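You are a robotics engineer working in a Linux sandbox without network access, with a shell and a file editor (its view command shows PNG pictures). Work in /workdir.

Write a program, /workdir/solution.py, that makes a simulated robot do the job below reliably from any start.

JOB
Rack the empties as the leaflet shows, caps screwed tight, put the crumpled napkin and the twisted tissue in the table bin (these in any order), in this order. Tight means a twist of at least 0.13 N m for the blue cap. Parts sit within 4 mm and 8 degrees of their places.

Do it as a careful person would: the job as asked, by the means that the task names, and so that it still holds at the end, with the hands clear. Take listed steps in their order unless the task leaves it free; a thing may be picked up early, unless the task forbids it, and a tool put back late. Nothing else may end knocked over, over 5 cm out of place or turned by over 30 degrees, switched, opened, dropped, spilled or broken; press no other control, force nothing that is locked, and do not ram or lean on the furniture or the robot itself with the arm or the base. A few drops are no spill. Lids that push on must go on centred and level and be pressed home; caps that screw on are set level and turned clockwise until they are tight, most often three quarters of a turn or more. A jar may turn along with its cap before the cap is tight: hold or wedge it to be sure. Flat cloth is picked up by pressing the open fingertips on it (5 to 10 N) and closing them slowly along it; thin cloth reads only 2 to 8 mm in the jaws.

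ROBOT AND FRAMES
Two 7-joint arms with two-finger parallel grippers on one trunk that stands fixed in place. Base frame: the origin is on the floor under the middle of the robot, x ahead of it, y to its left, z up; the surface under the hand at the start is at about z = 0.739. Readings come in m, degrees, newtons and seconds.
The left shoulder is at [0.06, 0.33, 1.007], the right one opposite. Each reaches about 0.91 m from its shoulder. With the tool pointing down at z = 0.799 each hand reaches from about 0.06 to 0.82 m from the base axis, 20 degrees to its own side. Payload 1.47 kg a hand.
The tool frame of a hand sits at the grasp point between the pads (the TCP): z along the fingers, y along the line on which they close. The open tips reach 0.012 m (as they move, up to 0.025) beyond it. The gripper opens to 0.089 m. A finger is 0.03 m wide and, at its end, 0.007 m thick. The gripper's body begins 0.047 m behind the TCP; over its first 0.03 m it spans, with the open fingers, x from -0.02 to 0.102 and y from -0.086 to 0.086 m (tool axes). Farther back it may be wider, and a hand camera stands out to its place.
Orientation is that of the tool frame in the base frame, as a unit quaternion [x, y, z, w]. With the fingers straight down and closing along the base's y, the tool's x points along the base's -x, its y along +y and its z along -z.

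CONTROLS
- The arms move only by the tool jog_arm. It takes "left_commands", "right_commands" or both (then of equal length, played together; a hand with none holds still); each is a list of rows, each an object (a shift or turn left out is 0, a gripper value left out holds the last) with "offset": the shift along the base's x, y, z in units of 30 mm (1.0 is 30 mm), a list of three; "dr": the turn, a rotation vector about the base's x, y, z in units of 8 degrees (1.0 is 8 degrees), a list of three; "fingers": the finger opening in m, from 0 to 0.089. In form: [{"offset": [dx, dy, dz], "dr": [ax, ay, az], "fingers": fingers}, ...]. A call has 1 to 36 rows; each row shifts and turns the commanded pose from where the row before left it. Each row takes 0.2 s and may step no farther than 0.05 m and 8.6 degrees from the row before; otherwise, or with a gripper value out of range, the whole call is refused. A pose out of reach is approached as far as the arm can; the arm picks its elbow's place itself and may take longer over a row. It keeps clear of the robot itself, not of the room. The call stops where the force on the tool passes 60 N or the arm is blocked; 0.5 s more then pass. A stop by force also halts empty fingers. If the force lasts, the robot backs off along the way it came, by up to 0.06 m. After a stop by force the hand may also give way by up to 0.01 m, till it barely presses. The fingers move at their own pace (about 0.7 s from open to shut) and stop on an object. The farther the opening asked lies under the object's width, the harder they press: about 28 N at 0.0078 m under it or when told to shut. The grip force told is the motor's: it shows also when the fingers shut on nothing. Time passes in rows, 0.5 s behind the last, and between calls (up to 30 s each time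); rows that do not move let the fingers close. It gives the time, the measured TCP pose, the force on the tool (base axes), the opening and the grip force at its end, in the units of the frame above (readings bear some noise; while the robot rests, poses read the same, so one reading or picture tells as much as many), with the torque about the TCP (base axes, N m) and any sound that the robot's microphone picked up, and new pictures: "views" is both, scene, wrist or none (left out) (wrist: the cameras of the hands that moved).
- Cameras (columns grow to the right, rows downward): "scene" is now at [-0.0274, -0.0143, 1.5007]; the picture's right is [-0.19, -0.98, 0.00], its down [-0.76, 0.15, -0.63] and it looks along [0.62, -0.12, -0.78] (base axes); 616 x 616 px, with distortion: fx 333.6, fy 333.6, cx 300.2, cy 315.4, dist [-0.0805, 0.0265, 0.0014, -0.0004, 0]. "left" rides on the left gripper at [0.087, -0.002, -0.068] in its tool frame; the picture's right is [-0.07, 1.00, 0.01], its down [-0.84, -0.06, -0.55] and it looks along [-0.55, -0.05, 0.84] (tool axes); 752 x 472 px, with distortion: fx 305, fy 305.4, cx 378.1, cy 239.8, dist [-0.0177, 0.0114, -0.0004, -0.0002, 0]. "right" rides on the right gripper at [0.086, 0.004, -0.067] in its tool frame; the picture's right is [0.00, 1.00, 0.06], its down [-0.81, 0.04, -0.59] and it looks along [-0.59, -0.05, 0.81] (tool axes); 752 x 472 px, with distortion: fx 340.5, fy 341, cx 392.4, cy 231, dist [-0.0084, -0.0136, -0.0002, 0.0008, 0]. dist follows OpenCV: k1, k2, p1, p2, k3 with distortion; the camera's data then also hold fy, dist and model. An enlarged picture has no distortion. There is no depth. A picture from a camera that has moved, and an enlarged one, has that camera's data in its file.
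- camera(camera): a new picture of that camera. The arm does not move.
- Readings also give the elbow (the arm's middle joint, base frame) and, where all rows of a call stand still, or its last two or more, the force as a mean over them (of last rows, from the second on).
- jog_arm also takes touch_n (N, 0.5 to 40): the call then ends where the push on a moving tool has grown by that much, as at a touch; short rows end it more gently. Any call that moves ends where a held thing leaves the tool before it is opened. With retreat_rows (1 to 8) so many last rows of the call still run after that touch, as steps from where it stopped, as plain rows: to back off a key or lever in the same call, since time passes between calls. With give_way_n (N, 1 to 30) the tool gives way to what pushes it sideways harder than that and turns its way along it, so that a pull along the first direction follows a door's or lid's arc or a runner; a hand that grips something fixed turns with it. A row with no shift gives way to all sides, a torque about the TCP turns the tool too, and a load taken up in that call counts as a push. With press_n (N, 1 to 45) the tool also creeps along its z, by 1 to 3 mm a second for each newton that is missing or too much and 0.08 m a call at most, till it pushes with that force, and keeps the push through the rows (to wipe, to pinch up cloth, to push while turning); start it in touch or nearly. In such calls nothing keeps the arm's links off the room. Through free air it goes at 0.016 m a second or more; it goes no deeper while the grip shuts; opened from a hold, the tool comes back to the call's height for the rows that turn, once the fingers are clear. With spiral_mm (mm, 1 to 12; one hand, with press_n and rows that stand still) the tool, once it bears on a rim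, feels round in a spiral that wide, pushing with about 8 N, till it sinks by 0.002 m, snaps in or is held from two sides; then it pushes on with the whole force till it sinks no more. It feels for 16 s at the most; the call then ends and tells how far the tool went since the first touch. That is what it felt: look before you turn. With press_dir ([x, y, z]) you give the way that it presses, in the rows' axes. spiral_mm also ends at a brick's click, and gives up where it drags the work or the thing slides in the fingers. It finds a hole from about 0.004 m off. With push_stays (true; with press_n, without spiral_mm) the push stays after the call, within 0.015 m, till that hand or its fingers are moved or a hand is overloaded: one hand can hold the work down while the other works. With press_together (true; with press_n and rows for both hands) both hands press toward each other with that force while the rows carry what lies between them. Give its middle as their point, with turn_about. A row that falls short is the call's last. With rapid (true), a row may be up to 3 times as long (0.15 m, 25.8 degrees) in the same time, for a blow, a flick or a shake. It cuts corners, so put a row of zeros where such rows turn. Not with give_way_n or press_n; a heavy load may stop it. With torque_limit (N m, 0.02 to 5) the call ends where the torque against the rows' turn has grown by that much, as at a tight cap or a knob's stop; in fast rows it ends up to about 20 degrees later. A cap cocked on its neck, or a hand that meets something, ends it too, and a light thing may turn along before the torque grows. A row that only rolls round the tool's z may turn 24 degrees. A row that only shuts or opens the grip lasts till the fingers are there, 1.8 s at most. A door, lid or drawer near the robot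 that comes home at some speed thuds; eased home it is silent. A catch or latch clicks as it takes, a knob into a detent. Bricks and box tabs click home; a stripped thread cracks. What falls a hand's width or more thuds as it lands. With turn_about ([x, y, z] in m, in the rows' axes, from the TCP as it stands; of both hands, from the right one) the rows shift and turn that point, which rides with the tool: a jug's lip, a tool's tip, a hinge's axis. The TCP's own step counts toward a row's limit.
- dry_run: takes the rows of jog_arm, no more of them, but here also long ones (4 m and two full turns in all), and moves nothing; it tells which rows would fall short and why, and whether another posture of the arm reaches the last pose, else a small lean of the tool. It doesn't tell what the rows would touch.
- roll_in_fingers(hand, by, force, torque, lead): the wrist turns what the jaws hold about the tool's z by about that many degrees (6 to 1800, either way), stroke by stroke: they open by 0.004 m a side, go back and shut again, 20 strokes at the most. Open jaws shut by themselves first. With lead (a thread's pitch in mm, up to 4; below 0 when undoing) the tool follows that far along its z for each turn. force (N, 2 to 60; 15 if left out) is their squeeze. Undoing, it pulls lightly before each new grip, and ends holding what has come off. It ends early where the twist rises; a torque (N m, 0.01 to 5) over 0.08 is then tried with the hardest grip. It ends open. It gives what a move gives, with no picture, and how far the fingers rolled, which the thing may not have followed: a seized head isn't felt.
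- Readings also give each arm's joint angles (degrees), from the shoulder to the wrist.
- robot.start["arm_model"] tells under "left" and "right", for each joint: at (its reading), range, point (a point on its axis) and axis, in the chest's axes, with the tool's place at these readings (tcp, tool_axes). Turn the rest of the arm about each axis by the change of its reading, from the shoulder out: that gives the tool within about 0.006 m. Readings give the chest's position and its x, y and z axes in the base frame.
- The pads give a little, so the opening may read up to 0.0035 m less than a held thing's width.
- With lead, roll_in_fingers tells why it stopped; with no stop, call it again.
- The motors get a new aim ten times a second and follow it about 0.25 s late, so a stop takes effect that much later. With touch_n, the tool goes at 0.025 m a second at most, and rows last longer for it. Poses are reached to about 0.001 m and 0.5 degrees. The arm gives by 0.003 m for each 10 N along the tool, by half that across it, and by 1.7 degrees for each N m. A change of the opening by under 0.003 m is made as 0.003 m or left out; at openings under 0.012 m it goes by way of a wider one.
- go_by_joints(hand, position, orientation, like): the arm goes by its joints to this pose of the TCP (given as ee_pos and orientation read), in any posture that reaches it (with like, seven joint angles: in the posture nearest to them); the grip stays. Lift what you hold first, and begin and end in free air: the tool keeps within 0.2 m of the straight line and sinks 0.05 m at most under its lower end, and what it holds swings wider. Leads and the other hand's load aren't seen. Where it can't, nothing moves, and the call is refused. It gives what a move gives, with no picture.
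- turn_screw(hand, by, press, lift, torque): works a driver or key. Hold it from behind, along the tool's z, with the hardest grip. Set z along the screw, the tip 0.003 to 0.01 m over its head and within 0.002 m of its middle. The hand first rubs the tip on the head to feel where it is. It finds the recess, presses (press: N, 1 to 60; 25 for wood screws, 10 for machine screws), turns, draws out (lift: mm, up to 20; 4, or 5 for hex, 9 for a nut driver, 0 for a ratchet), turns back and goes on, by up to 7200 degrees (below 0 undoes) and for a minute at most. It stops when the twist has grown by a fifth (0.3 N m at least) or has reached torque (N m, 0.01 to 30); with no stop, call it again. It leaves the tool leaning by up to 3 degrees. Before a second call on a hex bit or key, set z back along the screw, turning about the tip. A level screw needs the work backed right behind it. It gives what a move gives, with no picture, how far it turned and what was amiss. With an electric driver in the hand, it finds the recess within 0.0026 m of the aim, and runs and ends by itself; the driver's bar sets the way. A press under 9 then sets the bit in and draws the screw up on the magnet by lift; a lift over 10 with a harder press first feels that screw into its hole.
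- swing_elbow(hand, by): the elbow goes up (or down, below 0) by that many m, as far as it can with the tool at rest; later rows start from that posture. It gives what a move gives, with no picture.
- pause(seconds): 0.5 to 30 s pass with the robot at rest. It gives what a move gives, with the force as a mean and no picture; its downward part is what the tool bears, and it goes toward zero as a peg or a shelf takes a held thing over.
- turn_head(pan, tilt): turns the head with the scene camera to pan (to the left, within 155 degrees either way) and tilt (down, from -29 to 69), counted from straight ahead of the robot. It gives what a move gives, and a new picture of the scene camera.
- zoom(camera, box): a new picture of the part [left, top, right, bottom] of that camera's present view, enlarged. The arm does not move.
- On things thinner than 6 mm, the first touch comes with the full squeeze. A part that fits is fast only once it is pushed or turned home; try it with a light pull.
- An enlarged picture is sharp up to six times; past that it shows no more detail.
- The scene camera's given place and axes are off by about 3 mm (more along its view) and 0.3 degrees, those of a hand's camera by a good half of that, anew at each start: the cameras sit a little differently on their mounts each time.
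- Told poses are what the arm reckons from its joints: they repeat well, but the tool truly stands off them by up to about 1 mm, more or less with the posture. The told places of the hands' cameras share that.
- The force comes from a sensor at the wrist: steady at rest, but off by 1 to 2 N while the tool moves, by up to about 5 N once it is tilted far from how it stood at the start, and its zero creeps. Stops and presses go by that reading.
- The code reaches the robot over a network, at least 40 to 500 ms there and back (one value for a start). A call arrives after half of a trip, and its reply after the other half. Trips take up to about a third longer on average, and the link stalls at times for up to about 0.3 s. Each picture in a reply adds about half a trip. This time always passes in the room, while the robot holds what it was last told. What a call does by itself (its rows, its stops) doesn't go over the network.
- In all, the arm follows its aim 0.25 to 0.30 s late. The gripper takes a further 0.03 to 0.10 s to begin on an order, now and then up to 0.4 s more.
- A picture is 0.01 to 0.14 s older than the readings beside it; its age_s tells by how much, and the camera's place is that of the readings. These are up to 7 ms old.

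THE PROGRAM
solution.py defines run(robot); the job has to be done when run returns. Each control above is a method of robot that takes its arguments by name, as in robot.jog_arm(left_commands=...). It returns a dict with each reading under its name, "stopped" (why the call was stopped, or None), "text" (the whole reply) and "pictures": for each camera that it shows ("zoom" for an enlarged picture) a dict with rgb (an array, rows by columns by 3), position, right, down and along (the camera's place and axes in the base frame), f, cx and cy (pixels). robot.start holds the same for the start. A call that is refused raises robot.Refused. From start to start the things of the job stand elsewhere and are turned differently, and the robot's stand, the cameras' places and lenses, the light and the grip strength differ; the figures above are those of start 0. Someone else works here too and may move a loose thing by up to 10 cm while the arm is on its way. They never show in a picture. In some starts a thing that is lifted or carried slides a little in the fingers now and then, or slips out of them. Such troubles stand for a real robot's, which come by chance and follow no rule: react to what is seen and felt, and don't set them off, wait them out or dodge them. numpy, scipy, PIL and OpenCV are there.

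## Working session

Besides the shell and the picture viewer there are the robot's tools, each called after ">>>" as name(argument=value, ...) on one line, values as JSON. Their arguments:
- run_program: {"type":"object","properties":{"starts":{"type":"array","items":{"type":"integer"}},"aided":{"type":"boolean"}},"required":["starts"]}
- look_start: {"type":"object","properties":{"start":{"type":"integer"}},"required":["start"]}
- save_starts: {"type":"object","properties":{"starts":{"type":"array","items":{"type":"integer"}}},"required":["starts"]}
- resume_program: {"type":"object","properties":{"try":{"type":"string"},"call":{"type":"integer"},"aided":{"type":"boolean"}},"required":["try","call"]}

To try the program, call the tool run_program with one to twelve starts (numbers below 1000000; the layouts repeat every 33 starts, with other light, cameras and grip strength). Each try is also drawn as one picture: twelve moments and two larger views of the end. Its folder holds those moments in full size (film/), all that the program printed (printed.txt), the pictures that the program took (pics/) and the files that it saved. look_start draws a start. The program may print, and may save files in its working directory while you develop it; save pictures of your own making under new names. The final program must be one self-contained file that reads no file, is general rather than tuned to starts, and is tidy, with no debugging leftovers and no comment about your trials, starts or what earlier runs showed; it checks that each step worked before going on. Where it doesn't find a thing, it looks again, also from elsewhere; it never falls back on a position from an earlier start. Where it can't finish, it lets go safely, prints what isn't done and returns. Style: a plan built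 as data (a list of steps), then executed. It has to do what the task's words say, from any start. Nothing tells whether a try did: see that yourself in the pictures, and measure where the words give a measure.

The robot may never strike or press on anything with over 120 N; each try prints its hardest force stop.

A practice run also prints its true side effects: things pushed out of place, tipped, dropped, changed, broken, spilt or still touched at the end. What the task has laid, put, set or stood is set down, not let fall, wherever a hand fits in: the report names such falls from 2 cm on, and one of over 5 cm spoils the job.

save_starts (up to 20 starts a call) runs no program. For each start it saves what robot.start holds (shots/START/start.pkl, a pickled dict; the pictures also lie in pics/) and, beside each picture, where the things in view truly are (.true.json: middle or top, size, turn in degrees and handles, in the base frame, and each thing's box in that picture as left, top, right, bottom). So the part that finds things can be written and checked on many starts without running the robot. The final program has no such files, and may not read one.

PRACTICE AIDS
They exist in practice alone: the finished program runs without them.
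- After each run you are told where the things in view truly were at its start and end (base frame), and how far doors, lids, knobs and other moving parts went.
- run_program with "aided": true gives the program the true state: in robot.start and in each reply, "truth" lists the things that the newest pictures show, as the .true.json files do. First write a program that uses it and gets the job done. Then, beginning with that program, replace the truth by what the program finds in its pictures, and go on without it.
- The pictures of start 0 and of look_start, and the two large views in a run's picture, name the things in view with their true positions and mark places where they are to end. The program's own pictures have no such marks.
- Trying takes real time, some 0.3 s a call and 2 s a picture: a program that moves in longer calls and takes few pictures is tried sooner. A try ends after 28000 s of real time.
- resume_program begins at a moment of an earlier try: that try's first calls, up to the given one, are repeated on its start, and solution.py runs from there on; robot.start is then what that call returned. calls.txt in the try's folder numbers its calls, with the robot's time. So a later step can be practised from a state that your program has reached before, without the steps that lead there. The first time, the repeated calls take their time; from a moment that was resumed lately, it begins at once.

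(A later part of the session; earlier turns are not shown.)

```bash
cd /workdir && cat src/30_plan.py
```

```text
# ---------------------------------------------------------------------------------------------
# Choosing grasps and routes
# ---------------------------------------------------------------------------------------------

FAR = 0.03          # clearances beyond this do not matter
TALLEST = 0.21      # nothing that may have been moved stands higher than this
TIGHT = 0.0015      # the least clearance for a slow, straight approach
NEIGHBOURING = 0.16     # things this near may keep the hand from each other
TIPPING = (57, -31)     # the tilts between which a cap is tipped by a quarter turn
SPARE = 0.0015      # kept in hand while planning, so that a plan holds when things sit a little differently


@dataclass(eq=False)
class Limb:
    """A stretch of the arm that is at rest."""
    start: np.ndarray
    end: np.ndarray
    radius: float

    def skin(self):
        ball = self.radius * unit(np.array([d for d in product((-1, 0, 1), repeat=3) if any(d)]))
        return np.vstack([self.start + ball, self.end + ball])

    def distance(self, points):
        run = self.end - self.start
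        nearest = self.start + np.clip((points - self.start) @ run / (run @ run), 0, 1)[..., None] * run
        return np.linalg.norm(points - nearest, axis=-1) - self.radius


def nearest_body(points, bodies, far=FAR):
    """The least distance from these bodies over the last axis of points."""
    least = np.full(points.shape[:-1], far)
    for body in bodies:
        skin = body.skin()
        near = np.all((points > skin.min(0) - far) & (points < skin.max(0) + far), axis=-1)
        least[near] = np.minimum(least[near], body.distance(points[near]))
    return least.min(-1)


def lookout(table, side):
    """Where a hand waits: high above the table, its camera on its own half of it."""
    away = table.point(-0.2, 0.45 if side == "left" else -0.45) - SHOULDER[side]
    yaw = angle_of(away)
    x, y, _ = SHOULDER[side] + 0.35 * bearing(yaw)
    return np.array([x, y, 1.30, yaw, 27 + np.degrees(np.arctan2(np.hypot(*away[:2]) - 0.35, 0.68))])


class Space:
    """The room that one arm moves in while the other waits."""

    def __init__(self, world, side, without=None, spare=0.0):
        self.side, self.table, self.setbacks, self.spare = side, world.table, world.setbacks, spare
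        other = SIDES[side == "left"]
        waiting = lookout(world.table, other)
        *_, elbow, wrist = posture(other, waiting)
        self.bodies = [body for body in world.bodies() if body is not without]
        self.bodies += [Limb(elbow, wrist, 0.07), Limb(wrist, waiting[:3], 0.11)]

    def clearance(self, poses, opening, load=None, between_fingers=None):
        """How clear hand, forearm and load keep in each pose; -1 where the arm does not reach it."""
        slack, _, elbow, wrist = posture(self.side, poses)
        able = slack > 3 * self.spare - 0.010
        fingers, rest = (to_base(poses[able], cloud) for cloud in hand_points(round(opening * 1000)))
        forearm = elbow[able][:, None] + np.linspace(0.3, 1, 6)[:, None] * (wrist - elbow)[able][:, None]
        if load:
            fingers = np.concatenate([fingers, to_base(poses[able], load.skin())], axis=1)
        hand, floor = np.concatenate([fingers, rest], axis=1), self.table.centre[2]
        clear = np.full(len(poses), -1.0)
        clear[able] = np.min([
            nearest_body(hand, self.bodies),
            nearest_body(rest, [between_fingers] if between_fingers else []) + 0.004,
            nearest_body(forearm, self.bodies, 0.1) - 0.07,
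            np.minimum(self.table.distance(hand).min(-1), self.table.distance(forearm).min(-1) - 0.07),
            np.minimum(rest[..., 2].min(-1) - 0.004, fingers[..., 2].min(-1) + 0.015) - floor], axis=0)
        return clear - self.spare

    def column_clearance(self, poses, opening, rise, between_fingers=None):
        """The least clearance on the way straight down to each pose from this far above."""
        column = poses[:, None] + np.linspace(0, rise, 4)[:, None] * [0, 0, 1, 0, 0]
        able = posture(self.side, column)[0].min(-1) > 4 * self.spare - 0.006
        clear = np.full(len(poses), -1.0)
        clear[able] = self.clearance(column[able].reshape(-1, 5), opening, None, between_fingers).reshape(-1, 4).min(-1)
        return clear

    def windings(self, poses):
        """These poses with their yaw counted in each way that the last joint might allow, clockwise."""
        poses = np.vstack([poses + [0, 0, 0, turn, 0] for turn in (-360, 0, 360)])
        poses = poses[np.abs(poses[:, 3] - angle_of(poses[:, :3] - SHOULDER[self.side])) < 200]
        return poses[np.argsort(-poses[:, 3], kind="stable")]

    def novelty(self, poses):
        """A liking for some yaws and tilts that shifts with each setback, so that no attempt repeats the last."""
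        phases = np.radians(poses[:, 3:] * [1, 6] + self.setbacks * np.array([137, 100]))
        return 0.25 * min(self.setbacks, 4) * np.cos(phases).sum(1)

    def best_pose(self, poses, opening, rise, between_fingers=None, least=TIGHT):
        """The pose that is best come down on from this far above, and its merit."""
        poses = self.windings(poses)
        clear = self.column_clearance(poses, opening, rise, between_fingers)
        merit = np.interp(clear, [TIGHT, 0.007, 0.018], [-6, -2, 0]) - (posture(self.side, poses)[1] / 140) ** 2
        merit = np.where(clear >= least, merit + self.novelty(poses), -np.inf)
        return poses[np.argmax(merit)] if clear.max() >= least else None, merit.max()

    def viewpoints(self, target, span):
        """Clear poses from which the hand's camera looks at a point from this far."""
        yaw, tilt = (grid.ravel() for grid in np.meshgrid(ALL_ROUND, (0.0, 15.0, 30.0, 45.0, 60.0)))
        sight = np.array([0.087, 0.0, -0.068]) + span * np.array([-0.45, 0.0, 0.89])
        poses = self.windings(np.column_stack([target - tool_axes(yaw, tilt) @ sight, yaw, tilt]))
        return poses[(self.clearance(poses, WIDE_OPEN) >= FAR) & (posture(self.side, poses)[0] > 0)]

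    def waypoints(self, start, goal, laden):
        """Poses that a route may turn at: above its ends, nearer to the shoulder and round about it."""
        shoulder, nodes = SHOULDER[self.side], [] if laden else [lookout(self.table, self.side)]
        tilts = {start[4], goal[4]} | (set() if laden else {20.0})
        for end in (start, goal):
            ahead, span = float(angle_of(end[:3] - shoulder)), gap(end, shoulder)
            places = [(0, min(span, most)) for most in (span, 0.60, 0.52, 0.42)] + [(-14, span), (14, span)]
            for (swing, reach), yaw, tilt, height in product(places, {start[3], goal[3], ahead}, tilts,
                                                             (0, 0.12, 0.19, 0.25, 0.32, 0.40)):
                x, y, _ = shoulder + reach * bearing(ahead + swing)
                nodes.append([x, y, max(end[2], self.table.centre[2] + height), yaw, tilt])
        return np.unique(np.round(nodes, 4), axis=0)

    def route(self, start, goal, opening, load=None):
        """The corners of a clear way between two poses, as high and with as wide a berth as can be had; or None."""
        ends = np.array([start, goal])
        at_ends = self.clearance(ends, opening, load)

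        def snag(berth, a, b):
            poses = between(a, b, 0.012, 6.0)
            away = np.linalg.norm((poses[:, None] - ends) * [1, 1, 1, 0.001, 0.001], axis=-1)
            needed = np.where(away < 0.1, at_ends - 0.002 + 0.12 * away, berth).min(-1, initial=berth)
            for first in range(min(len(poses), 3)):
                lacking = needed[first::3] - self.clearance(poses[first::3], opening, load)
                if lacking.max() > 0:
                    return poses[first::3][np.argmax(lacking)]
            return None

        if at_ends[1] < 0:
            return None
        nodes = self.waypoints(start, goal, bool(load))
        clear = self.clearance(nodes, opening, load)
        for berth in (0.028, 0.015, 0.006):
            free = np.vstack([ends, nodes[clear > berth]])
            lowest = to_base(free, load.skin() if load else np.array([fingertip(opening) * UP]))[..., 2].min(-1)
            way = best_way(free, np.maximum(self.table.centre[2] + TALLEST - lowest, 0), partial(snag, berth))
            if way is not None:
                return way
        return None


def best_way(nodes, depths, snag):
    """The corners of a short way from the first node to the second that shuns going across at some depth.

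    Legs are tried as they come up: snag tells where one is blocked. Legs that pass near a snag are tried last.
    """
    legs = (nodes[:, None] - nodes) * [1, 1, 1, 0.002, 0.002]
    across = np.linalg.norm(legs * [1, 1, 0, 1, 1], axis=-1)
    cost = 0.05 + np.linalg.norm(legs, axis=-1) + 12 * across * (depths[:, None] + depths)
    passed = set()
    for _ in range(400):
        before, path = dijkstra(cost, indices=1, return_predecessors=True)[1], [0]
        if before[0] < 0:
            break
        while path[-1] != 1:
            path.append(before[path[-1]])
        for leg in zip(path, path[1:]):
            if leg not in passed and (pose := snag(*nodes[list(leg)])) is not None:
                cost[leg] = cost[leg[::-1]] = np.inf
                sights = unit((nodes - pose) * [1, 1, 1, 0.0003, 0.001])
                cost += 0.3 * (sights @ sights.T < -0.9)
                break
            passed.add(leg)
        else:
            return nodes[path[1:]]
    return None


def pose_with(load, foot, yaws, lean=0.0):
    """The poses, one for each yaw, in which a load stands on a point, upright or leaning away from the camera."""
    yaws, tilt = np.atleast_1d(yaws), np.degrees(np.arctan2(load.axis[0], -load.axis[2])) + lean
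    return np.column_stack([foot - tool_axes(yaws, tilt) @ load.foot, yaws, np.full(len(yaws), tilt)])


def poses_along(load, lying):
    """The two poses in which a load lies as this toppled thing does."""
    yaw = angle_of(lying.axis)
    return np.vstack([pose_with(load, lying.foot, yaw, -lying.slant),
                      pose_with(load, lying.foot, yaw + 180, lying.slant)])


@dataclass
class Grasp:
    """A way to hold a thing: where it then is in the tool frame, and the poses that take it so."""
    tilt: float         # the tool's tilt at which the thing stands upright
    load: Thing
    poses: np.ndarray
    width: float
    squeeze: float
    rise: float         # from this far above, the fingers are clear of the thing
    merit: float
    slid: object = 0.0  # how the thing has moved in the fingers since

    @property
    def opening(self):
        return min(self.width + (0.026 if self.load.kind.name == "paper" else 0.018), WIDE_OPEN)

    @property
    def release(self):
        """The opening at which the thing is let go."""
        return self.width + (0.004 if self.load.kind.name == "paper" else 0.010)


def grasp_of(thing, tilt, skew=0.0):
    """The grasp in which a thing stands upright when the tool has this tilt. A paper may be taken askew."""
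    t = np.radians(tilt)
    up = np.array([np.sin(t), 0, -np.cos(t)])
    merit = -(tilt / 30) ** 2 * (1 if tilt > 0 else 3) - (skew / 18) ** 2
    width = 2 * thing.profile[1].max()
    if thing.kind.name == "paper":
        foot = np.array([0, 0, fingertip(PAPER_PINCH)]) - (0.002 + 0.016 * abs(np.sin(t))) * up
        load = Thing(thing.kind, foot, up, np.array([2 * PAPER_MIDDLE, thing.height / 2]))
        yaws = angle_of(thing.axis) + np.unique([-skew, skew, 180 - skew, 180 + skew])
        poses = pose_with(load, thing.middle - PAPER_MIDDLE * UP, yaws)
        return Grasp(tilt, load, poses, width, width - PAPER_PINCH, 0.065, merit)
    if not thing.toppled:
        x = -0.012 * np.sin(t)
        level = max(thing.height - thing.kind.bite, 0.0025 + (0.016 - abs(x)) * abs(np.sin(t)))
        width = 2 * thing.radius(np.linspace(level, thing.height)).max()
        load = replace(thing, foot=np.array([x, 0, fingertip(width)]) - level * up, axis=up)
        poses = pose_with(load, thing.foot, ALL_ROUND)
        return Grasp(tilt, load, poses, width, thing.kind.squeeze[0], thing.height - level + 0.035, merit)
    grip = np.array([0, 0, fingertip(width) - (0.004 if thing.kind.name == "cap" else 0.014)])
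    load = replace(thing, foot=grip - 0.58 * thing.height * up, axis=up)
    merit = -((abs(tilt) - 0.6 * thing.slant) / 30) ** 2
    return Grasp(tilt, load, poses_along(load, thing), width, thing.kind.squeeze[1], 0.08, merit)


def picks(world, thing, to_stand=True):
    """Each way to take a thing, so as to stand it up or only to move it: space, grasp, pose and their merit."""
    if not thing.toppled:
        tilts = (0, 8, 16, 24, 32, 40, 48, 56, -10, -20, -30)
    elif to_stand:
        tilts = (-75, -65, -55, -45, -33, -15, 10, 28, 45, 57, 65, 75)
    else:
        tilts = (-125, -105, -90, -75, -60, 75, 90, 105, 120)
    spaces = [Space(world, side, thing, SPARE) for side in SIDES]
    for skew, tilt, space in product((0, 12, 24, 36) if thing.kind.name == "paper" else [0], tilts, spaces):
        grasp = grasp_of(thing, float(tilt), skew)
        pose, merit = space.best_pose(grasp.poses, grasp.opening, grasp.rise, thing)
        if pose is not None:
            yield space, grasp, pose, grasp.merit + merit


@dataclass
class Stand:
    """A landing: the thing is to stand upright on a point, come down on from some way above."""
    foot: np.ndarray
    rise: float = 0.05
    gently = 0.006      # the last stretch, where a touch is expected
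    home = 0.008        # a load that stops higher than this has met a rim

    def pose(self, space, grasp):
        """The best pose to let go in, and its merit."""
        stood = replace(grasp.load, foot=self.foot, axis=UP)
        return space.best_pose(pose_with(grasp.load, self.foot, ALL_ROUND), grasp.release,
                               max(self.rise, grasp.rise - 0.015), stood)

    def aim(self, arm):
        """The pose that an arm above it has to go down to."""
        return pose_with(arm.load, self.foot, arm.pose[3])[0]


class Lay(Stand):
    """A landing on which a toppled thing is to lie again."""

    def __init__(self, lying):
        super().__init__(lying.foot)
        self.lying = lying

    def pose(self, space, grasp):
        return space.best_pose(poses_along(grasp.load, self.lying), grasp.release, grasp.rise, self.lying)

    def aim(self, arm):
        yaw = arm.pose[3]
        return pose_with(arm.load, self.foot, yaw, -self.lying.slant * np.sign(bearing(yaw) @ self.lying.axis))[0]


class Neck(Stand):
    """A landing on a bottle's neck, from where the hand can turn clockwise as far as may be."""
    gently = CAP_SEATED + 0.005
    home = CAP_SEATED - 0.0015

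    def stroke(self, space, grasp):
        """The poses of the longest turn round the neck."""
        poses = space.windings(pose_with(grasp.load, self.foot, ALL_ROUND))
        clear, slack = space.column_clearance(poses, grasp.opening, self.rise), posture(space.side, poses)[0]
        first, last, _ = best_run(np.where((clear > 0.008) & (slack > 0.01), 1.0, -100.0))
        return poses[first:last]

    def pose(self, space, grasp):
        poses = self.stroke(space, grasp)
        return (poses[0], -20 / len(poses)) if len(poses) > 4 else (None, -np.inf)


@dataclass
class Drop:
    """A landing inside the bin, as far down as the hand fits with room to spare."""
    foot: np.ndarray
    height: float
    rise: float = 0.10

    def pose(self, space, grasp):
        for depth in (0.030, 0.020, 0.010, 0.0):
            poses = np.array([[*(self.foot + (self.height - depth) * UP), yaw, tilt]
                              for yaw in ALL_ROUND[::2] for tilt in (0, 15, 30, 45)])
            poses[:, :3] -= 0.015 * tool_axes(poses[:, 3], poses[:, 4])[..., 2] * [1, 1, 0]
            pose, merit = space.best_pose(poses, grasp.release, self.rise, least=0.008)
            if pose is not None:
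                return pose, merit / 3 + 100 * (depth - 0.03)
        return None, -np.inf


def landing_of(world, step):
    if step.thing == "paper":
        return Drop(world.bin.foot, world.bin.height)
    return Neck(world.racked(step).foot, 0.04) if step.thing == "cap" else Stand(world.racked(step).foot, 0.06)


@dataclass
class Transfer:
    """How one hand takes a thing and brings it to a landing."""
    side: str
    thing: Thing
    grasp: Grasp
    pick: np.ndarray
    landing: object


def best_transfer(world, things, landing):
    """The best way to bring one of these things to a landing, or None."""
    found, best = [], -np.inf
    for thing in things:
        for space, grasp, pick, taking in picks(world, thing, not isinstance(landing, Lay)):
            place, leaving = landing.pose(space, grasp) if taking > best - 1.5 else (None, 0)
            if place is not None:
                best = max(best, taking + leaving)
                found.append((taking + leaving, space, place, Transfer(space.side, thing, grasp, pick, landing)))
    for _, space, place, transfer in sorted(found, key=lambda entry: -entry[0])[:4]:
        grasp, goal = transfer.grasp, raised(place, landing.rise)
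        if space.route(raised(transfer.pick, grasp.rise), goal, grasp.width, grasp.load) is not None:
            return transfer
    return None


def free_spots(world, origin, goal, without=None, count=12):
    """Points of the table with room round them, those on the way from an origin to a goal first."""
    spots = world.table.grid(0.025)[3:-3, 3:-3].reshape(-1, 3)
    others = [body for body in world.bodies() if body is not without]
    room = nearest_body(spots[:, None] + np.array([0.01, 0.03, 0.12])[:, None] * UP, others, 0.11)
    reach = np.sort([np.linalg.norm((spots - shoulder)[:, :2], axis=1) for shoulder in SHOULDER.values()], axis=0)
    detour = np.linalg.norm(spots - origin, axis=1) + np.linalg.norm(spots - goal, axis=1)
    merit = np.where((room > 0.05) & (reach[0] < 0.66) & (reach[0] > 0.36),
                     10 * room - 0.5 * detour - 2 * np.maximum(reach[1] - 0.66, 0), -np.inf)
    for _ in range(count):
        spot = spots[np.argmax(merit)]
        if np.isfinite(merit.max()):
            yield spot
        merit[np.linalg.norm(spots - spot, axis=1) < 0.2 / np.sqrt(count)] = -np.inf


def nearest_landing(world, side, grasp, held):
    """A free spot on which a hand can stand what it holds, or else lay it."""
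    spots, space = list(free_spots(world, held.foot, held.foot)), Space(world, side)
    for landing in (*map(Stand, spots), *(Lay(held.laid_down(spot, angle_of(held.axis))) for spot in spots)):
        if landing.pose(space, grasp)[0] is not None:
            return landing
    raise Setback("there is no free spot to set the load down on")


def relay(world, thing, onward=None, away_from=None):
    """A way to set a thing down on a free spot; if a landing is given, one from which it can go on to that."""
    for spot in free_spots(world, thing.middle, onward.foot if onward else thing.middle, thing if onward else None):
        if away_from and gap(spot, away_from.middle) < NEIGHBOURING:
            continue
        stood = thing.set_down(spot)
        transfer = best_transfer(world, [thing], Stand(spot))
        if transfer and (onward is None or best_transfer(world.after(thing, stood), [stood], onward)):
            return transfer
    return None


def turn_round(world, thing):
    """A way to lay a toppled thing on a free spot, turned so that a hand can stand it up from there."""
    for spot, turn in product(free_spots(world, thing.middle, thing.middle, thing), (0, 60, -60)):
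        lying = thing.laid_down(spot, angle_of(spot) + turn)
        transfer = best_transfer(world, [thing], Lay(lying))
        if transfer and relay(world.after(thing, lying), lying):
            return transfer
    return None


def tipping_pose(cap, yaw, tilt, offset, height):
    """The pose that has a cap's middle this high above its spot, held at the fingertips and this far off centre."""
    pivot = np.array([offset, 0, fingertip(2 * cap.radius(0)) - 0.002])
    return np.array([*(cap.at(height) - tool_axes(yaw, tilt) @ pivot), yaw, tilt])


def room_to_tip(world, holder, grasp, origin):
    """A free spot where the holder can set down a cap, and the side and yaw of a hand that can tip it there."""
    for spot, side in product(free_spots(world, origin, origin, count=60), SIDES):
        cap, space = grasp.load.set_down(spot), Space(world, side, spare=SPARE)
        yaws = angle_of(spot - SHOULDER[side]) + np.arange(-140.0, 141.0, 7.0)
        sweeps = [[tipping_pose(cap, yaw, tilt, -0.005, 0.012) for tilt in np.linspace(*TIPPING, 5)] for yaw in yaws]
        fit = space.column_clearance(np.vstack(sweeps), grasp.opening, 0.05).reshape(len(yaws), -1).min(1) > 0
        ease = np.where(fit, posture(side, np.array(sweeps))[0].min(1), -1)
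        if fit.any() and Stand(spot).pose(Space(world, holder), grasp)[0] is not None:
            return spot, side, yaws[np.argmax(ease)]
    raise Setback("there is no room to turn the cap over")


def next_transfer(world, name, landing):
    """What to move next so that a thing of this name gets to its landing: the thing, or what hems it in."""
    things = [thing for thing in world.loose if thing.kind.name == name]
    transfer = best_transfer(world, [thing for thing in things if not thing.toppled], landing)
    for thing in things:
        transfer = transfer or (any(picks(world, thing)) and relay(world, thing, landing))
    for thing in things if not transfer else ():
        transfer = transfer or (thing.toppled and turn_round(world, thing))
        neighbours = [other for other in world.after(thing).loose if gap(other.middle, thing.middle) < NEIGHBOURING]
        neighbours.sort(key=lambda other: (not any(picks(world.after(other), thing)), gap(other.middle, thing.middle)))
        for other in neighbours:
            transfer = transfer or relay(world, other, away_from=thing)
    return transfer or None
```

```bash
cd /workdir && cat src/40_arms.py; sed -n 1,200p src/50_job.py
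```

```text
# ---------------------------------------------------------------------------------------------
# The arms
# ---------------------------------------------------------------------------------------------

FAINT, FIRM = 0.35, 2.5     # grip forces: the least that is no noise, and one at which a touch shifts no load


class Link:
    """The robot and its latest readings."""

    def __init__(self, robot):
        self.robot = robot
        self.readings = dict(robot.start)

    def call(self, control, **arguments):
        try:
            reply = getattr(self.robot, control)(**arguments)
        except self.robot.Refused as refusal:
            raise Setback(f"{control} was refused: {refusal}") from refusal
        self.readings.update(reply)
        return reply


class Arm:
    def __init__(self, link, side):
        self.link = link
        self.side = side
        self.grasp = None       # how it holds what it holds
        self.way_out = None     # while it is down among things: the opening that frees it, and the height to rise to

    def read(self, name):
        return np.array(self.link.readings[f"{self.side}_{name}"])

    @property
    def frame(self):
        return self.read("ee_pos"), Rotation.from_quat(self.read("orientation")).as_matrix()

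    @property
    def opening(self):
        return float(self.read("grip_width"))

    @property
    def firm(self):
        return self.read("finger_force") > FIRM

    @property
    def load(self):
        return self.grasp and self.grasp.load

    @property
    def held(self):
        """The load as it is placed in the room."""
        return carried(self.load, *self.frame)

    @property
    def pose(self):
        """The measured pose, its yaw counted on from the last joint so that it never wraps."""
        place, axes = self.frame
        roll = self.read("joint angles")[6] * (1 if self.side == "left" else -1)
        guess = angle_of(place - SHOULDER[self.side]) + roll
        yaw = guess + wrap(angle_of(axes[:, 1]) + 90.0 - guess)
        return np.array([*place, yaw, np.degrees(np.arctan2(axes[2, 0], axes[:, 0] @ bearing(yaw)))])

    def parts(self, camera):
        """Points that outline each part of the arm that this camera may have in view."""
        place, axes = self.frame
        hand = [place + corners_of(part) @ axes.T for part in hand_parts(self.opening)]
        if camera == self.side:
            return hand[:4]
        shoulder = SHOULDER[self.side]
        joints = [shoulder - 0.27 * UP, shoulder, self.read("elbow"), place - 0.27 * axes[:, 2]]
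        return hand + [Limb(a, b, 0.085).skin() for a, b in zip(joints, joints[1:])]

    def jog(self, rows, **options):
        """Play rows; returns why they were stopped, if they were."""
        for first in range(0, len(rows), 36):
            reply = self.link.call("jog_arm", **{f"{self.side}_commands": rows[first:first + 36]}, **options)
            if reply["stopped"]:
                return reply["stopped"]
        return None

    def move(self, goal, step=0.03, **options):
        """Go straight to a pose."""
        here, axes, rows = self.pose, self.frame[1], []
        for pose in between(here, goal, step, 7.0):
            following = tool_axes(*pose[3:])
            spin = Rotation.from_matrix(following @ axes.T).as_rotvec(degrees=True)
            spin /= max(np.linalg.norm(spin) / 8.4, 1.0)
            rows.append({"offset": ((pose[:3] - here[:3]) / 0.03).tolist(), "dr": (spin / 8.0).tolist()})
            here, axes = pose, following
        return self.jog(rows, **options)

    def is_at(self, pose, within):
        """Whether it is within this distance of a pose; a degree counts as two millimetres."""
        return np.linalg.norm((self.pose - pose) * [1, 1, 1, 0.001, 0.002]) < within

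    def reach(self, pose, within=0.0008):
        """Go straight to a pose through free air, and make sure of being there."""
        for _ in range(3):
            if self.is_at(pose, within):
                return
            stopped = self.move(pose)
            if stopped and not ("left the tool" in stopped and self.holds()):
                raise Setback(stopped)
        if not self.is_at(pose, within + 0.002):
            raise Setback(f"the {self.side} arm fell short of its aim")

    def travel(self, corners):
        """Follow a route, keeping the elbow up as the route has it."""
        for corner in corners:
            for pose in between(self.pose, corner, 0.18, 70.0):
                self.reach(pose, 0.008)
                if np.linalg.norm(self.read("elbow") - posture(self.side, self.pose)[2]) > 0.05:
                    self.link.call("swing_elbow", hand=self.side, by=0.2)

    def feel_down(self, pose, force, step):
        """Go down to a pose till the tool touches; returns how far above the pose it stopped."""
        self.move(pose, step, touch_n=force)
        return self.pose[2] - pose[2]

    def twist(self, centre, angle, press, torque):
        """Turn clockwise round an upright axis while pressing down; returns how far, and whether it met the torque."""
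        before, count = self.pose, int(np.ceil(abs(angle) / 5.0))
        stopped = self.jog([{"dr": [0.0, 0.0, -float(angle) / count / 8.0]}] * count, torque_limit=torque,
                           turn_about=((centre - before[:3]) * [1, 1, 0]).tolist(), press_n=press, press_dir=[0, 0, -1])
        if stopped and "torque" not in stopped:
            raise Setback(stopped)
        return before[3] - self.pose[3], bool(stopped)

    def grip(self, opening):
        if abs(opening - self.opening) > 0.001:
            self.jog([{"fingers": float(opening)}] * 3)

    def forces(self, count):
        """Up to so many readings of the grip force, which flickers while it is light."""
        for index in range(count):
            if index:
                self.link.call("pause", seconds=0.5)
            yield float(self.read("finger_force"))

    def holds(self):
        return any(force > FAINT for force in self.forces(8))

    def pinch(self, grasp):
        """Take hold of a thing just firmly enough.

        Jaws that close well under the width of a thin wall crush it, so they come a little closer at each go.
        """
        for go in range(12):
            opening, enough = grasp.width - grasp.squeeze - 0.0005 * go, max(grasp.load.kind.hold - 0.1 * go, 0.55)
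            self.grip(max(self.opening, opening + 0.005))
            self.grip(opening)
            if self.firm or sum(takewhile(lambda force: force > FAINT, self.forces(4))) / 4 > enough:
                return
        raise Setback(f"the fingers missed the {grasp.load.kind.name}")

    def let_go(self):
        self.grip(self.grasp.release)
        self.grasp = None

    def check_rid_of(self, grasp):
        """Make sure that a paper that has been let go does not cling to a finger."""
        self.grip(PAPER_PINCH)
        if self.holds():
            self.grasp = grasp
            raise Setback("the paper clings to the fingers")

    def back_out(self):
        """Rise straight up from among the things."""
        if self.way_out:
            opening, height = self.way_out
            if not self.grasp:
                self.grip(max(opening, self.opening))
            self.reach(raised(self.pose, max(height - self.pose[2], 0)), 0.004)
            self.way_out = None


# ---------------------------------------------------------------------------------------------
# Looking and getting about
# ---------------------------------------------------------------------------------------------

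class Surveyor:
    """The robot as it looks over the table and moves its arms above it."""
    STRIPS = {"scene": ((-1, -0.3), (-0.35, 0.35), (0.3, 1)), "left": ((-0.25, 0.9),), "right": ((-0.9, 0.25),)}

    def __init__(self, robot):
        self.link = Link(robot)
        self.arms = {side: Arm(self.link, side) for side in SIDES}
        self.cameras = {name: Camera(np.array([3, 3, 5, 5, 5, 5]) * (0.001 if name == "scene" else 0.0006))
                        for name in self.STRIPS}
        self.world = World(None)

    def look(self, camera, box=None):
        if box:
            picture = self.link.call("zoom", camera=camera, box=box)["pictures"]["zoom"]
        else:
            picture = self.link.call("camera", camera=camera)["pictures"][camera]
        return View(self.cameras[camera], picture, [part for arm in self.arms.values() for part in arm.parts(camera)])

    def steer(self, arm, pose):
        """Take an arm to a pose by a clear route."""
        if not arm.is_at(pose, 0.008):
            corners = Space(self.world, arm.side).route(arm.pose, pose, arm.opening, arm.load)
            if corners is None:
                raise Setback(f"there is no clear way for the {arm.side} arm")
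            arm.travel(corners)

    def park(self, but=None):
        """Take the arms to their lookouts, the lower one first."""
        for arm in sorted(self.arms.values(), key=lambda arm: arm.pose[2]):
            if arm is not but:
                self.steer(arm, lookout(self.world.table, arm.side))

    def go(self, arm, pose, opening=None):
        """Take an arm to a pose with the other one out of the way; an empty hand arrives with this opening."""
        self.park(but=arm)
        if opening:
            arm.grip(min(opening, arm.opening))
        self.steer(arm, pose)
        if opening:
            arm.grip(opening)

    def raise_hands(self):
        """Lift both hands out of the head's view, well above anything that may stand on a table."""
        for side, arm in self.arms.items():
            y = 0.3 if side == "left" else -0.3
            for pose in (raised(arm.pose, max(1.14 - arm.pose[2], 0)), [0.4, y, 1.18, 0, 0], [0.4, y, 1.3, 0, 45]):
                arm.move(np.array(pose, float))

    def look_from(self, side, pose):
        """A picture by a hand's camera from a pose, or from as near to it as the arm gets."""
        with suppress(Setback):
            self.go(self.arms[side], pose, WIDE_OPEN)
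        return self.look(side)

    def look_round(self):
        """Pictures of the table from above, part by part."""
        views, table = [], self.world.table
        for side, wides in (("left", (0.65, 0.2)), ("right", (-0.6, -0.2))):
            for wide, deep in product(wides, (-0.6, 0.0)):
                poses = Space(self.world, side).viewpoints(table.point(deep, wide), 0.47)
                poses = poses[(poses[:, 2] > table.centre[2] + 0.31) & (np.abs(posture(side, poses)[1]) < 15)]
                if len(poses):
                    views.append(self.look_from(side, poses[np.argmin(np.abs(poses[:, 4] - 30))]))
        return views

    def survey(self, thorough=False):
        """Look over the table and bring what is known of it up to date; returns the pictures."""
        wholes, views, table = [], self.look_round() if thorough else [], self.world.table
        self.park()
        for arm in self.arms.values():
            arm.grip(WIDE_OPEN)
        for camera, strips in self.STRIPS.items():
            wholes.append(self.look(camera))
            for strip in strips:
                corners = table.point([-1, -1, 0.6, 0.6], strip * 2)
                views.append(self.look(camera, wholes[-1].box_round(np.vstack([corners, corners[2:] + 0.12 * UP]))))
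        locate_fixtures(self.world, wholes, views + wholes[1:])
        take_stock(self.world, views + wholes[1:])
        return views + wholes[1:]

    def touch_table(self):
        """Find the table's level by a light touch on a free spot."""
        for spot, arm in product(free_spots(self.world, self.world.caddy.place, self.world.caddy.place),
                                 self.arms.values()):
            poses = np.array([[*(spot + fingertip(0.02) * UP), yaw, 0] for yaw in ALL_ROUND])
            pose, _ = Space(self.world, arm.side).best_pose(poses, 0.02, 0.10, least=0.012)
            if pose is not None:
                self.go(arm, raised(pose, 0.10), 0.02)
                arm.way_out = 0.02, arm.pose[2]
                arm.feel_down(raised(pose, 0.012), 4.0, 0.005)
                above = arm.feel_down(raised(pose, -0.012), 3.0, 0.001) - 0.012
                arm.back_out()
                if abs(above) < 0.010:
                    self.world.table.centre[2] = self.world.caddy.place[2] = spot[2] + above
                    return
        raise Setback("the table was not felt where it is seen")

    def true_up_cameras(self):
        """Learn how the cameras sit on their mounts, from the caddy as seen from several sides."""
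        caddy, views = self.world.caddy, []
        for side in SIDES:
            poses = Space(self.world, side).viewpoints(caddy.point([0, 0, Caddy.TOP]), 0.28)
            for roll in (-90, 0, 90) if len(poses) else ():
                pose = poses[np.argmin(np.abs(posture(side, poses)[1] - roll) + np.abs(poses[:, 4] - 30 * (roll == 0)))]
                views.append(self.look_from(side, pose))
        self.park()
        views.append(self.look("scene", self.look("scene").box_round(caddy.point(caddy.face(0.03)))))
        for view in views:
            view.cover([body for body in self.world.bodies() if isinstance(body, Thing)])
        self.world.caddy = align_cameras(views, caddy, [0.01, 0.01, 0.0003, 3, 0.03], (0.008, *FINE, 0.001))


# ---------------------------------------------------------------------------------------------
# Doing the job
# ---------------------------------------------------------------------------------------------

ATTEMPTS = 7
CAP_TORQUE = 0.22       # N m, well over the twist that counts as tight
# Where to try next when a load has met a rim, in millimetres toward the camera's side and across.
NUDGES = ((0, 0), (-2, 0), (2, 0), (-1, 1.7), (-1, -1.7), (1, 1.7), (1, -1.7), (-4, 0), (4, 0),
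          (-3, 1.7), (-3, -1.7), (3, 1.7), (3, -1.7), (0, 3.5), (0, -3.5))


class Job(Surveyor):
    brought = None      # the last step whose thing has been brought to its place

    def carry_out(self, step):
        """Do a step, taking stock anew after each setback; returns whether it is done."""
        for attempt in range(ATTEMPTS):
            self.world.setbacks = attempt
            try:
                if attempt:
                    self.free_hands()
                    self.look_again(attempt)
                getattr(self, step.action)(step)
            except Setback as setback:
                print(f"{step}: {setback}")
            else:
                self.world.done.append(step)
                return True
        return False

    def look_again(self, attempt):
        """Take stock anew, every other time from elsewhere."""
        if self.world.caddy:
            self.survey(thorough=attempt % 2 == 0)
        else:
            self.link.call("turn_head", pan=8.0 * (attempt - 1) * (-1) ** attempt, tilt=50.0)

    def free_hands(self):
        """Back out from among the things, and set down what a hand still holds."""
        for arm in self.arms.values():
            arm.grasp = arm.grasp if arm.holds() else None
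            arm.back_out()
            if arm.grasp:
                self.check_load(arm)
                self.set_aside(arm, nearest_landing(self.world, arm.side, arm.grasp, arm.held))

    def put_down_here(self):
        """Lower what a hand still holds till it touches, and let go."""
        for arm in self.arms.values():
            if arm.grasp:
                arm.way_out = arm.grasp.release, arm.pose[2]
                lowest = arm.held.skin()[:, 2].min()
                arm.feel_down(raised(arm.pose, self.world.level - lowest), 3.0, 0.003)
                arm.let_go()
                arm.back_out()

    def wind_up(self):
        """If the job is not finished, let go safely and tell what is left."""
        if left := [step for step in PLAN if step not in self.world.done]:
            for tidy_up in (self.free_hands, self.put_down_here, self.park) if self.world.caddy else ():
                try:
                    tidy_up()
                except Setback as setback:
                    print(setback)
            print("Not done:", "; ".join(map(str, left)))

    # The steps of the plan

    def get_bearings(self, _):
        """Find the table and all that is on it, its exact level, and how the cameras sit."""
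        if not self.world.caddy:
            self.raise_hands()
            self.world.table = find_table(self.look("scene"), ROUGH_LEVEL)
            self.survey()
        if self.world.missing() or not self.world.bin:
            raise Setback("not all things are to be seen")
        self.touch_table()
        self.true_up_cameras()
        self.survey()

    def free_the_hemmed_in(self, _):
        """Set aside what the hands could no longer get at once the caddy has filled."""
        for index, step in enumerate(PLAN):
            later = replace(self.world, loose=[], done=PLAN[:index])
```

```bash
cd /workdir && sed -n 201,600p src/50_job.py
```

```text
            for thing in list(self.world.loose):
                if thing.kind.name == step.thing and not any(picks(later, thing)):
                    if transfer := relay(self.world, thing):
                        self.set_aside(self.take(transfer), transfer.landing)

    def rack(self, step):
        """Stand a thing in its hole."""
        if self.is_there(step):
            return
        arm = self.fetch(step)
        self.bring_home(arm, landing_of(self.world, step), partial(self.find_hole, step))
        arm.let_go()
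        arm.back_out()
        if not self.sits(step, self.look(arm.side)):
            raise Setback("it does not sit in its hole")

    def screw_on(self, step):
        """Set a cap level on its bottle and turn it tight."""
        if self.is_there(step):
            arm = self.regrip_cap(step)
            self.tighten(arm)
        else:
            arm = self.fetch(step)
            if is_mouth_up(self.check_load(arm), arm.held):
                self.turn_over(arm)
                raise Setback("the cap lay mouth up")
            self.bring_home(arm, landing_of(self.world, step), partial(self.find_neck, step))
            yaw = arm.pose[3]
            if self.tighten(arm) < 150:
                arm.twist(arm.held.foot, arm.pose[3] - yaw - 5, 2.0, 4 * CAP_TORQUE)
                raise Setback("the cap jammed before it had run down its thread")
        arm.let_go()
        arm.back_out()
        if not self.sits(step, self.look(arm.side)):
            raise Setback("the cap is not on its bottle")

    def throw_away(self, step):
        """Lower a paper into the bin and let it go there."""
        if self.world.missing()["paper"] and self.world.setbacks > 1 and self.brought is step:
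            print("The paper has left the hand, and is no longer on the table")
            return
        arm, world, self.brought = self.fetch(step), self.world, step
        for _ in range(2):
            landing = landing_of(world, step)
            pose = self.hover(arm, landing)
            self.spot(arm, world.bin, 0.012)
            if gap(world.bin.foot, landing.foot) < 0.002:
                break
        arm.way_out = arm.grasp.release, arm.pose[2]
        if arm.feel_down(pose, 4.0, 0.005) > 0.02:
            raise Setback("the hand met something above the bin")
        grasp = arm.grasp
        arm.let_go()
        arm.check_rid_of(grasp)
        arm.way_out = PAPER_PINCH, arm.way_out[1]
        arm.back_out()
        self.spot(arm, world.bin, 0.012)

    def look_it_over(self, _):
        """With the hands clear, see that all is in the caddy and that no paper has missed the bin."""
        views, world = self.survey(), self.world
        for thing in world.in_caddy():
            for view in views:
                view.cover_before(thing, world.bodies())
            share, seen = edge_share(views, thing, 0.002)
            if seen > 0.7 and share < thing.kind.distinct - 0.08:
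                raise Setback(f"a {thing.kind.name} is not in its place")
        if stray := search(views, world, "paper"):
            world.loose.append(stray)
        if any(thing.kind.name == "paper" for thing in world.loose):
            self.throw_away(Step("throw_away", "paper"))
            raise Setback("a paper was still on the table")

    # Taking things

    def fetch(self, step):
        """Get a step's thing into a hand that can bring it to its landing, by way of the table if need be."""
        for _ in range(5):
            if not self.world.bin or all(thing.kind.name != step.thing for thing in self.world.loose):
                raise Setback("not all things are to be seen")
            landing = landing_of(self.world, step)
            transfer = next_transfer(self.world, step.thing, landing)
            if transfer is None:
                break
            arm = self.take(transfer)
            if transfer.landing is landing:
                return arm
            self.set_aside(arm, transfer.landing)
        raise Setback("no hand can bring it to its place")

    def spot(self, arm, thing, spread, lenience=0.0):
        """Bring a thing's place up to date from a hand's camera."""
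        view = self.look(arm.side)
        view.cover_before(thing, self.world.bodies())
        found = find_close(view, thing, spread, max(lenience, 0.04 * min(self.world.setbacks, 3)))
        if found is None:
            self.world.loose = [other for other in self.world.loose if other is not thing]
            raise Setback(f"the {thing.kind.name} is not where it was")
        thing.foot, thing.axis = found.foot, found.axis

    def take(self, transfer):
        """Come down on a thing as it is seen from just above, grip it and lift it; returns the arm."""
        arm, thing, grasp, pick = self.arms[transfer.side], transfer.thing, transfer.grasp, transfer.pick
        space, paper = Space(self.world, arm.side, thing), thing.kind.name == "paper"
        for _ in range(3):
            self.go(arm, raised(pick, grasp.rise), grasp.opening)
            self.spot(arm, thing, 0.024)
            if paper:
                break
            grasp = grasp_of(thing, grasp.tilt)
            poses = space.windings(grasp.poses)
            pick = poses[np.argmin(np.abs(poses[:, 3] - pick[3]))]
            if space.column_clearance(pick[None], grasp.opening, grasp.rise, thing)[0] < TIGHT:
                raise Setback(f"there is no room for the hand at the {thing.kind.name}")
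            if arm.is_at(raised(pick, grasp.rise), 0.012):
                break
        arm.reach(raised(pick, grasp.rise), 0.0012)
        arm.way_out = grasp.opening, arm.pose[2]
        if arm.feel_down(pick, 4.0, 0.005) > 0.004:
            raise Setback(f"the hand met something above the {thing.kind.name}")
        if paper:
            arm.grip(PAPER_PINCH)
        else:
            self.close_on(arm, thing, grasp)
        if not arm.holds():
            raise Setback(f"the fingers missed the {thing.kind.name}")
        arm.grasp = grasp
        self.world.loose.remove(thing)
        arm.back_out()
        self.check_load(arm)
        return arm

    def close_on(self, arm, thing, grasp):
        """Take hold of a round thing, after a last look if it stands, and note where it then is between the pads."""
        before = thing.middle
        if not thing.toppled:
            self.spot(arm, thing, 0.008, lenience=0.12)
        if gap(before, thing.middle) > 0.006:
            raise Setback(f"the {thing.kind.name} has moved")
        arm.pinch(grasp)
        grasp.load.foot += (as_load(thing, *arm.frame).middle - grasp.load.middle) * [1, 0, 1]

    def check_load(self, arm):
        """Make sure that a hand still holds its load, and see how it sits there; returns the picture."""
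        if not arm.holds():
            raise Setback(f"the {arm.load.kind.name} has slipped out of the hand")
        if arm.load.kind.name == "paper":
            return None
        view = self.look(arm.side)
        load = find_load(view, arm.load, *arm.frame)
        arm.grasp = replace(arm.grasp, load=load, slid=arm.grasp.slid + load.middle - arm.load.middle)
        return view

    # Setting things down

    def hover(self, arm, landing):
        """Bring a load above its landing; returns the pose to let go in."""
        pose, _ = landing.pose(Space(self.world, arm.side), arm.grasp)
        if pose is None:
            raise Setback("as it sits in the hand, it can't be brought to its place")
        self.go(arm, raised(pose, landing.rise))
        return pose

    def line_up(self, arm, landing, locate):
        """Hold a load upright over its landing as both are seen from there; returns the pose to go down to."""
        for _ in range(4):
            view = self.check_load(arm)
            if locate:
                if np.linalg.norm(arm.grasp.slid) > 0.016:
                    raise Setback("it has slid too far in the fingers")
                landing = locate(arm, view)
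            aim = landing.aim(arm)
            if arm.is_at(raised(aim, landing.rise), 0.012):
                return aim
            self.hover(arm, landing)
        raise Setback("it can't be lined up with its place")

    def bring_home(self, arm, landing, locate=None):
        """Lower a load till it rests on its landing, which locate finds anew in each picture."""
        self.hover(arm, landing)
        for nudges in (NUDGES[:1], NUDGES[:7], NUDGES):
            aim = self.line_up(arm, landing, locate)
            arm.reach(raised(aim, landing.rise))
            arm.way_out = arm.grasp.release, aim[2] + max(landing.rise, arm.grasp.rise - 0.015)
            if self.feel_home(arm, aim, landing, nudges):
                return
            self.check_load(arm)
            if arm.held.foot[2] < landing.foot[2] + 0.7 * landing.home:
                return
            arm.reach(raised(aim, landing.rise), 0.004)
            arm.way_out = None
        raise Setback("it does not go all the way down")

    def feel_home(self, arm, aim, landing, nudges):
        """Go down at each of these nudges from an aim in turn; returns whether the load was felt to go home."""
        touch = 2.8 if arm.firm else 1.4
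        for index, (toward, across) in enumerate(nudges):
            pose = aim + [*(toward * bearing(aim[3]) + across * bearing(aim[3] + 90)) / 1000, 0, 0]
            if index:
                arm.move(raised(arm.pose, 0.005))
                arm.move(raised(pose, arm.pose[2] - pose[2]))
            if arm.feel_down(raised(pose, landing.gently), touch, 0.003) < 0.002:
                above = arm.feel_down(raised(pose, -0.010), touch, 0.001) - 0.010
                if above < landing.home:
                    return above > -0.008
        return False

    def set_aside(self, arm, landing):
        """Set a load down on a free spot of the table."""
        self.bring_home(arm, landing)
        grasp, load = arm.grasp, arm.load
        arm.let_go()
        arm.back_out()
        if load.kind.name == "paper":
            arm.check_rid_of(grasp)
            load = replace(load, scale=np.array([2 * load.scale[1], 0.02]))
        self.world.loose.append(landing.lying if isinstance(landing, Lay) else load.set_down(landing.foot, arm.pose[3]))

    def find_hole(self, step, arm, view):
        """The landing in a hole of the caddy, as a picture shows it."""
        self.brought = step
        view.cover([arm.held, *(body for body in self.world.bodies() if isinstance(body, Thing))])
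        caddy, share = follow_caddy([view], self.world.caddy, FINE)
        if share < 0.4:
            raise Setback("the caddy is not where it was")
        self.world.caddy = caddy
        return landing_of(self.world, step)

    def inspect(self, step):
        """A close picture of a step's place."""
        thing = self.world.racked(step)
        top = thing.at(thing.height)
        side = min(SIDES, key=lambda side: gap(SHOULDER[side], top))
        space = Space(self.world, side)
        poses = space.viewpoints(top, 0.24)
        if not len(poses):
            raise Setback("there is no room to look at its place")
        strain = np.abs(posture(side, poses)[1]) + np.abs(poses[:, 4] - 60)
        return self.look_from(side, poses[np.argmax(space.novelty(poses) - strain / 100)])

    def sits(self, step, view):
        """A step's thing, if a picture shows it in its place."""
        thing = self.world.racked(step)
        view.cover_before(thing, self.world.bodies())
        found, share = find_near([view], thing, 0.004)
        return found if share > thing.kind.distinct - 0.02 * self.world.setbacks else None

    def is_there(self, step):
        """Whether a step's thing is in its place already; it is sought there only if it is not seen elsewhere."""
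        world, place = self.world, self.world.racked(step).middle
        world.loose = [thing for thing in world.loose if np.linalg.norm(thing.middle - place) > 0.012]
        may_be = world.missing()[step.thing] and (self.brought is step or world.setbacks > 2)
        return may_be and self.sits(step, self.inspect(step))

    # Caps

    def turn_over(self, arm):
        """Set down a cap that is held mouth up; tip it onto its edge, and on onto its mouth."""
        grasp, (high, low) = arm.grasp, TIPPING
        spot, side, yaw = room_to_tip(self.world, arm.side, grasp, arm.held.foot)
        self.set_aside(arm, Stand(spot))
        arm, cap = self.arms[side], self.world.loose[-1]
        pose = partial(tipping_pose, cap, yaw)
        self.go(arm, pose(high, 0, 0.055), grasp.opening)
        self.spot(arm, cap, 0.016)
        flat, on_edge = cap.height / 2, cap.radius(0)
        for offset, before, after in ((-0.010, flat, on_edge), (0.0, on_edge, flat + 0.003)):
            arm.way_out = grasp.opening, self.world.level + 0.08
            arm.reach(pose(high, offset, 0.03))
            arm.feel_down(pose(high, offset, before), 3.0, 0.003)
            arm.pinch(grasp)
            for tilt in TIPPING:
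                arm.reach(pose(tilt, offset, 0.03))
            arm.feel_down(pose(low, offset, after), 3.0, 0.002)
            arm.grip(grasp.opening)
            arm.reach(pose(low, offset, 0.03), 0.002)
        arm.back_out()

    def find_neck(self, step, arm, view):
        """The landing on a bottle's neck, as a picture shows it. A tilted hand draws back to see past its cap."""
        self.brought = step
        bottle, above = replace(self.world.racked(replace(step, thing="bottle")), kind=NECK), arm.pose
        if above[4] > 12:
            arm.move(above - [*bearing(above[3]) * above[4] / 1000, 0, 0])
            view = self.look(arm.side)
        view.cover([arm.held])
        arm.reach(above, 0.002)
        found = find_close(view, bottle, 0.006, 0.15)
        if found is None:
            raise Setback("the bottle is not where it was")
        landing = landing_of(self.world, step)
        return replace(landing, foot=landing.foot + found.foot - bottle.foot)

    def regrip_cap(self, step):
        """Take hold of a cap that is on its bottle already; returns the arm."""
        cap, landing = self.world.racked(step), landing_of(self.world, step)
        ways = [(side, grasp_of(cap, tilt)) for side in SIDES for tilt in (0.0, 12.0, 24.0, 36.0)]
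        side, grasp = max(ways, key=lambda way: landing.pose(Space(self.world, way[0]), way[1])[1] + way[1].merit)
        arm, (pose, _) = self.arms[side], landing.pose(Space(self.world, side), grasp)
        if pose is None:
            raise Setback("no hand can turn the cap")
        self.go(arm, raised(pose, landing.rise), grasp.opening)
        pose = pose_with(grasp.load, (self.sits(step, self.look(side)) or cap).foot, pose[3])[0]
        arm.reach(raised(pose, landing.rise))
        arm.way_out = grasp.opening, arm.pose[2]
        if arm.feel_down(pose, 4.0, 0.005) > 0.004:
            raise Setback("the hand met something above the cap")
        arm.pinch(grasp)
        arm.grasp = grasp
        return arm

    def tighten(self, arm):
        """Turn the held cap, stroke by stroke, till it twice resists with the full torque; returns how far it went.

        The press holds the bottle against the caddy's floor; it grows where the bottle turns along.
        """
        grasp, turned, stops = arm.grasp, 0.0, 0
        centre = arm.held.foot
        stroke = Neck(centre, 0.0).stroke(Space(self.world, arm.side), grasp)[:, 3]
        first, last = arm.pose[3], stroke.min(initial=arm.pose[3] - 40)
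        while stops < 2:
            if turned > 1400:
                raise Setback("the cap does not come tight")
            if arm.pose[3] - last < 20:
                centre[2] = arm.held.foot[2]
                arm.let_go()
                yaws = np.linspace(arm.pose[3], first, int((first - last) / 45) + 2)
                for pose in pose_with(grasp.load, centre, yaws[1:]):
                    arm.reach(pose, 0.003)
                arm.reach(pose)
                arm.pinch(grasp)
                arm.grasp = grasp
            press = float(np.interp(turned, [150, 250, 650, 1000], [6, 20, 20, 38]))
            angle, resisted = arm.twist(centre, min(arm.pose[3] - last, 140), press, CAP_TORQUE)
            turned, stops = turned + angle, (stops * (angle < 30) + 1) * resisted
        return turned


def run(robot):
    job = Job(robot)
    try:
        for step in PLAN:
            if not job.carry_out(step):
                break
            print("Done:", step)
    finally:
        job.wind_up()
```

```bash
cd /workdir && dev/build final && cp solution.py dev/final_candidate_1.py && grep -n -E "truth|open\(|pickle|import os" solution.py; tail -12 solution.py; md5sum solution.py
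```

```text
2215 solution.py
        return turned


def run(robot):
    job = Job(robot)
    try:
        for step in PLAN:
            if not job.carry_out(step):
                break
            print("Done:", step)
    finally:
        job.wind_up()
469107fc690c55b37a01aa716642384e  solution.py
```

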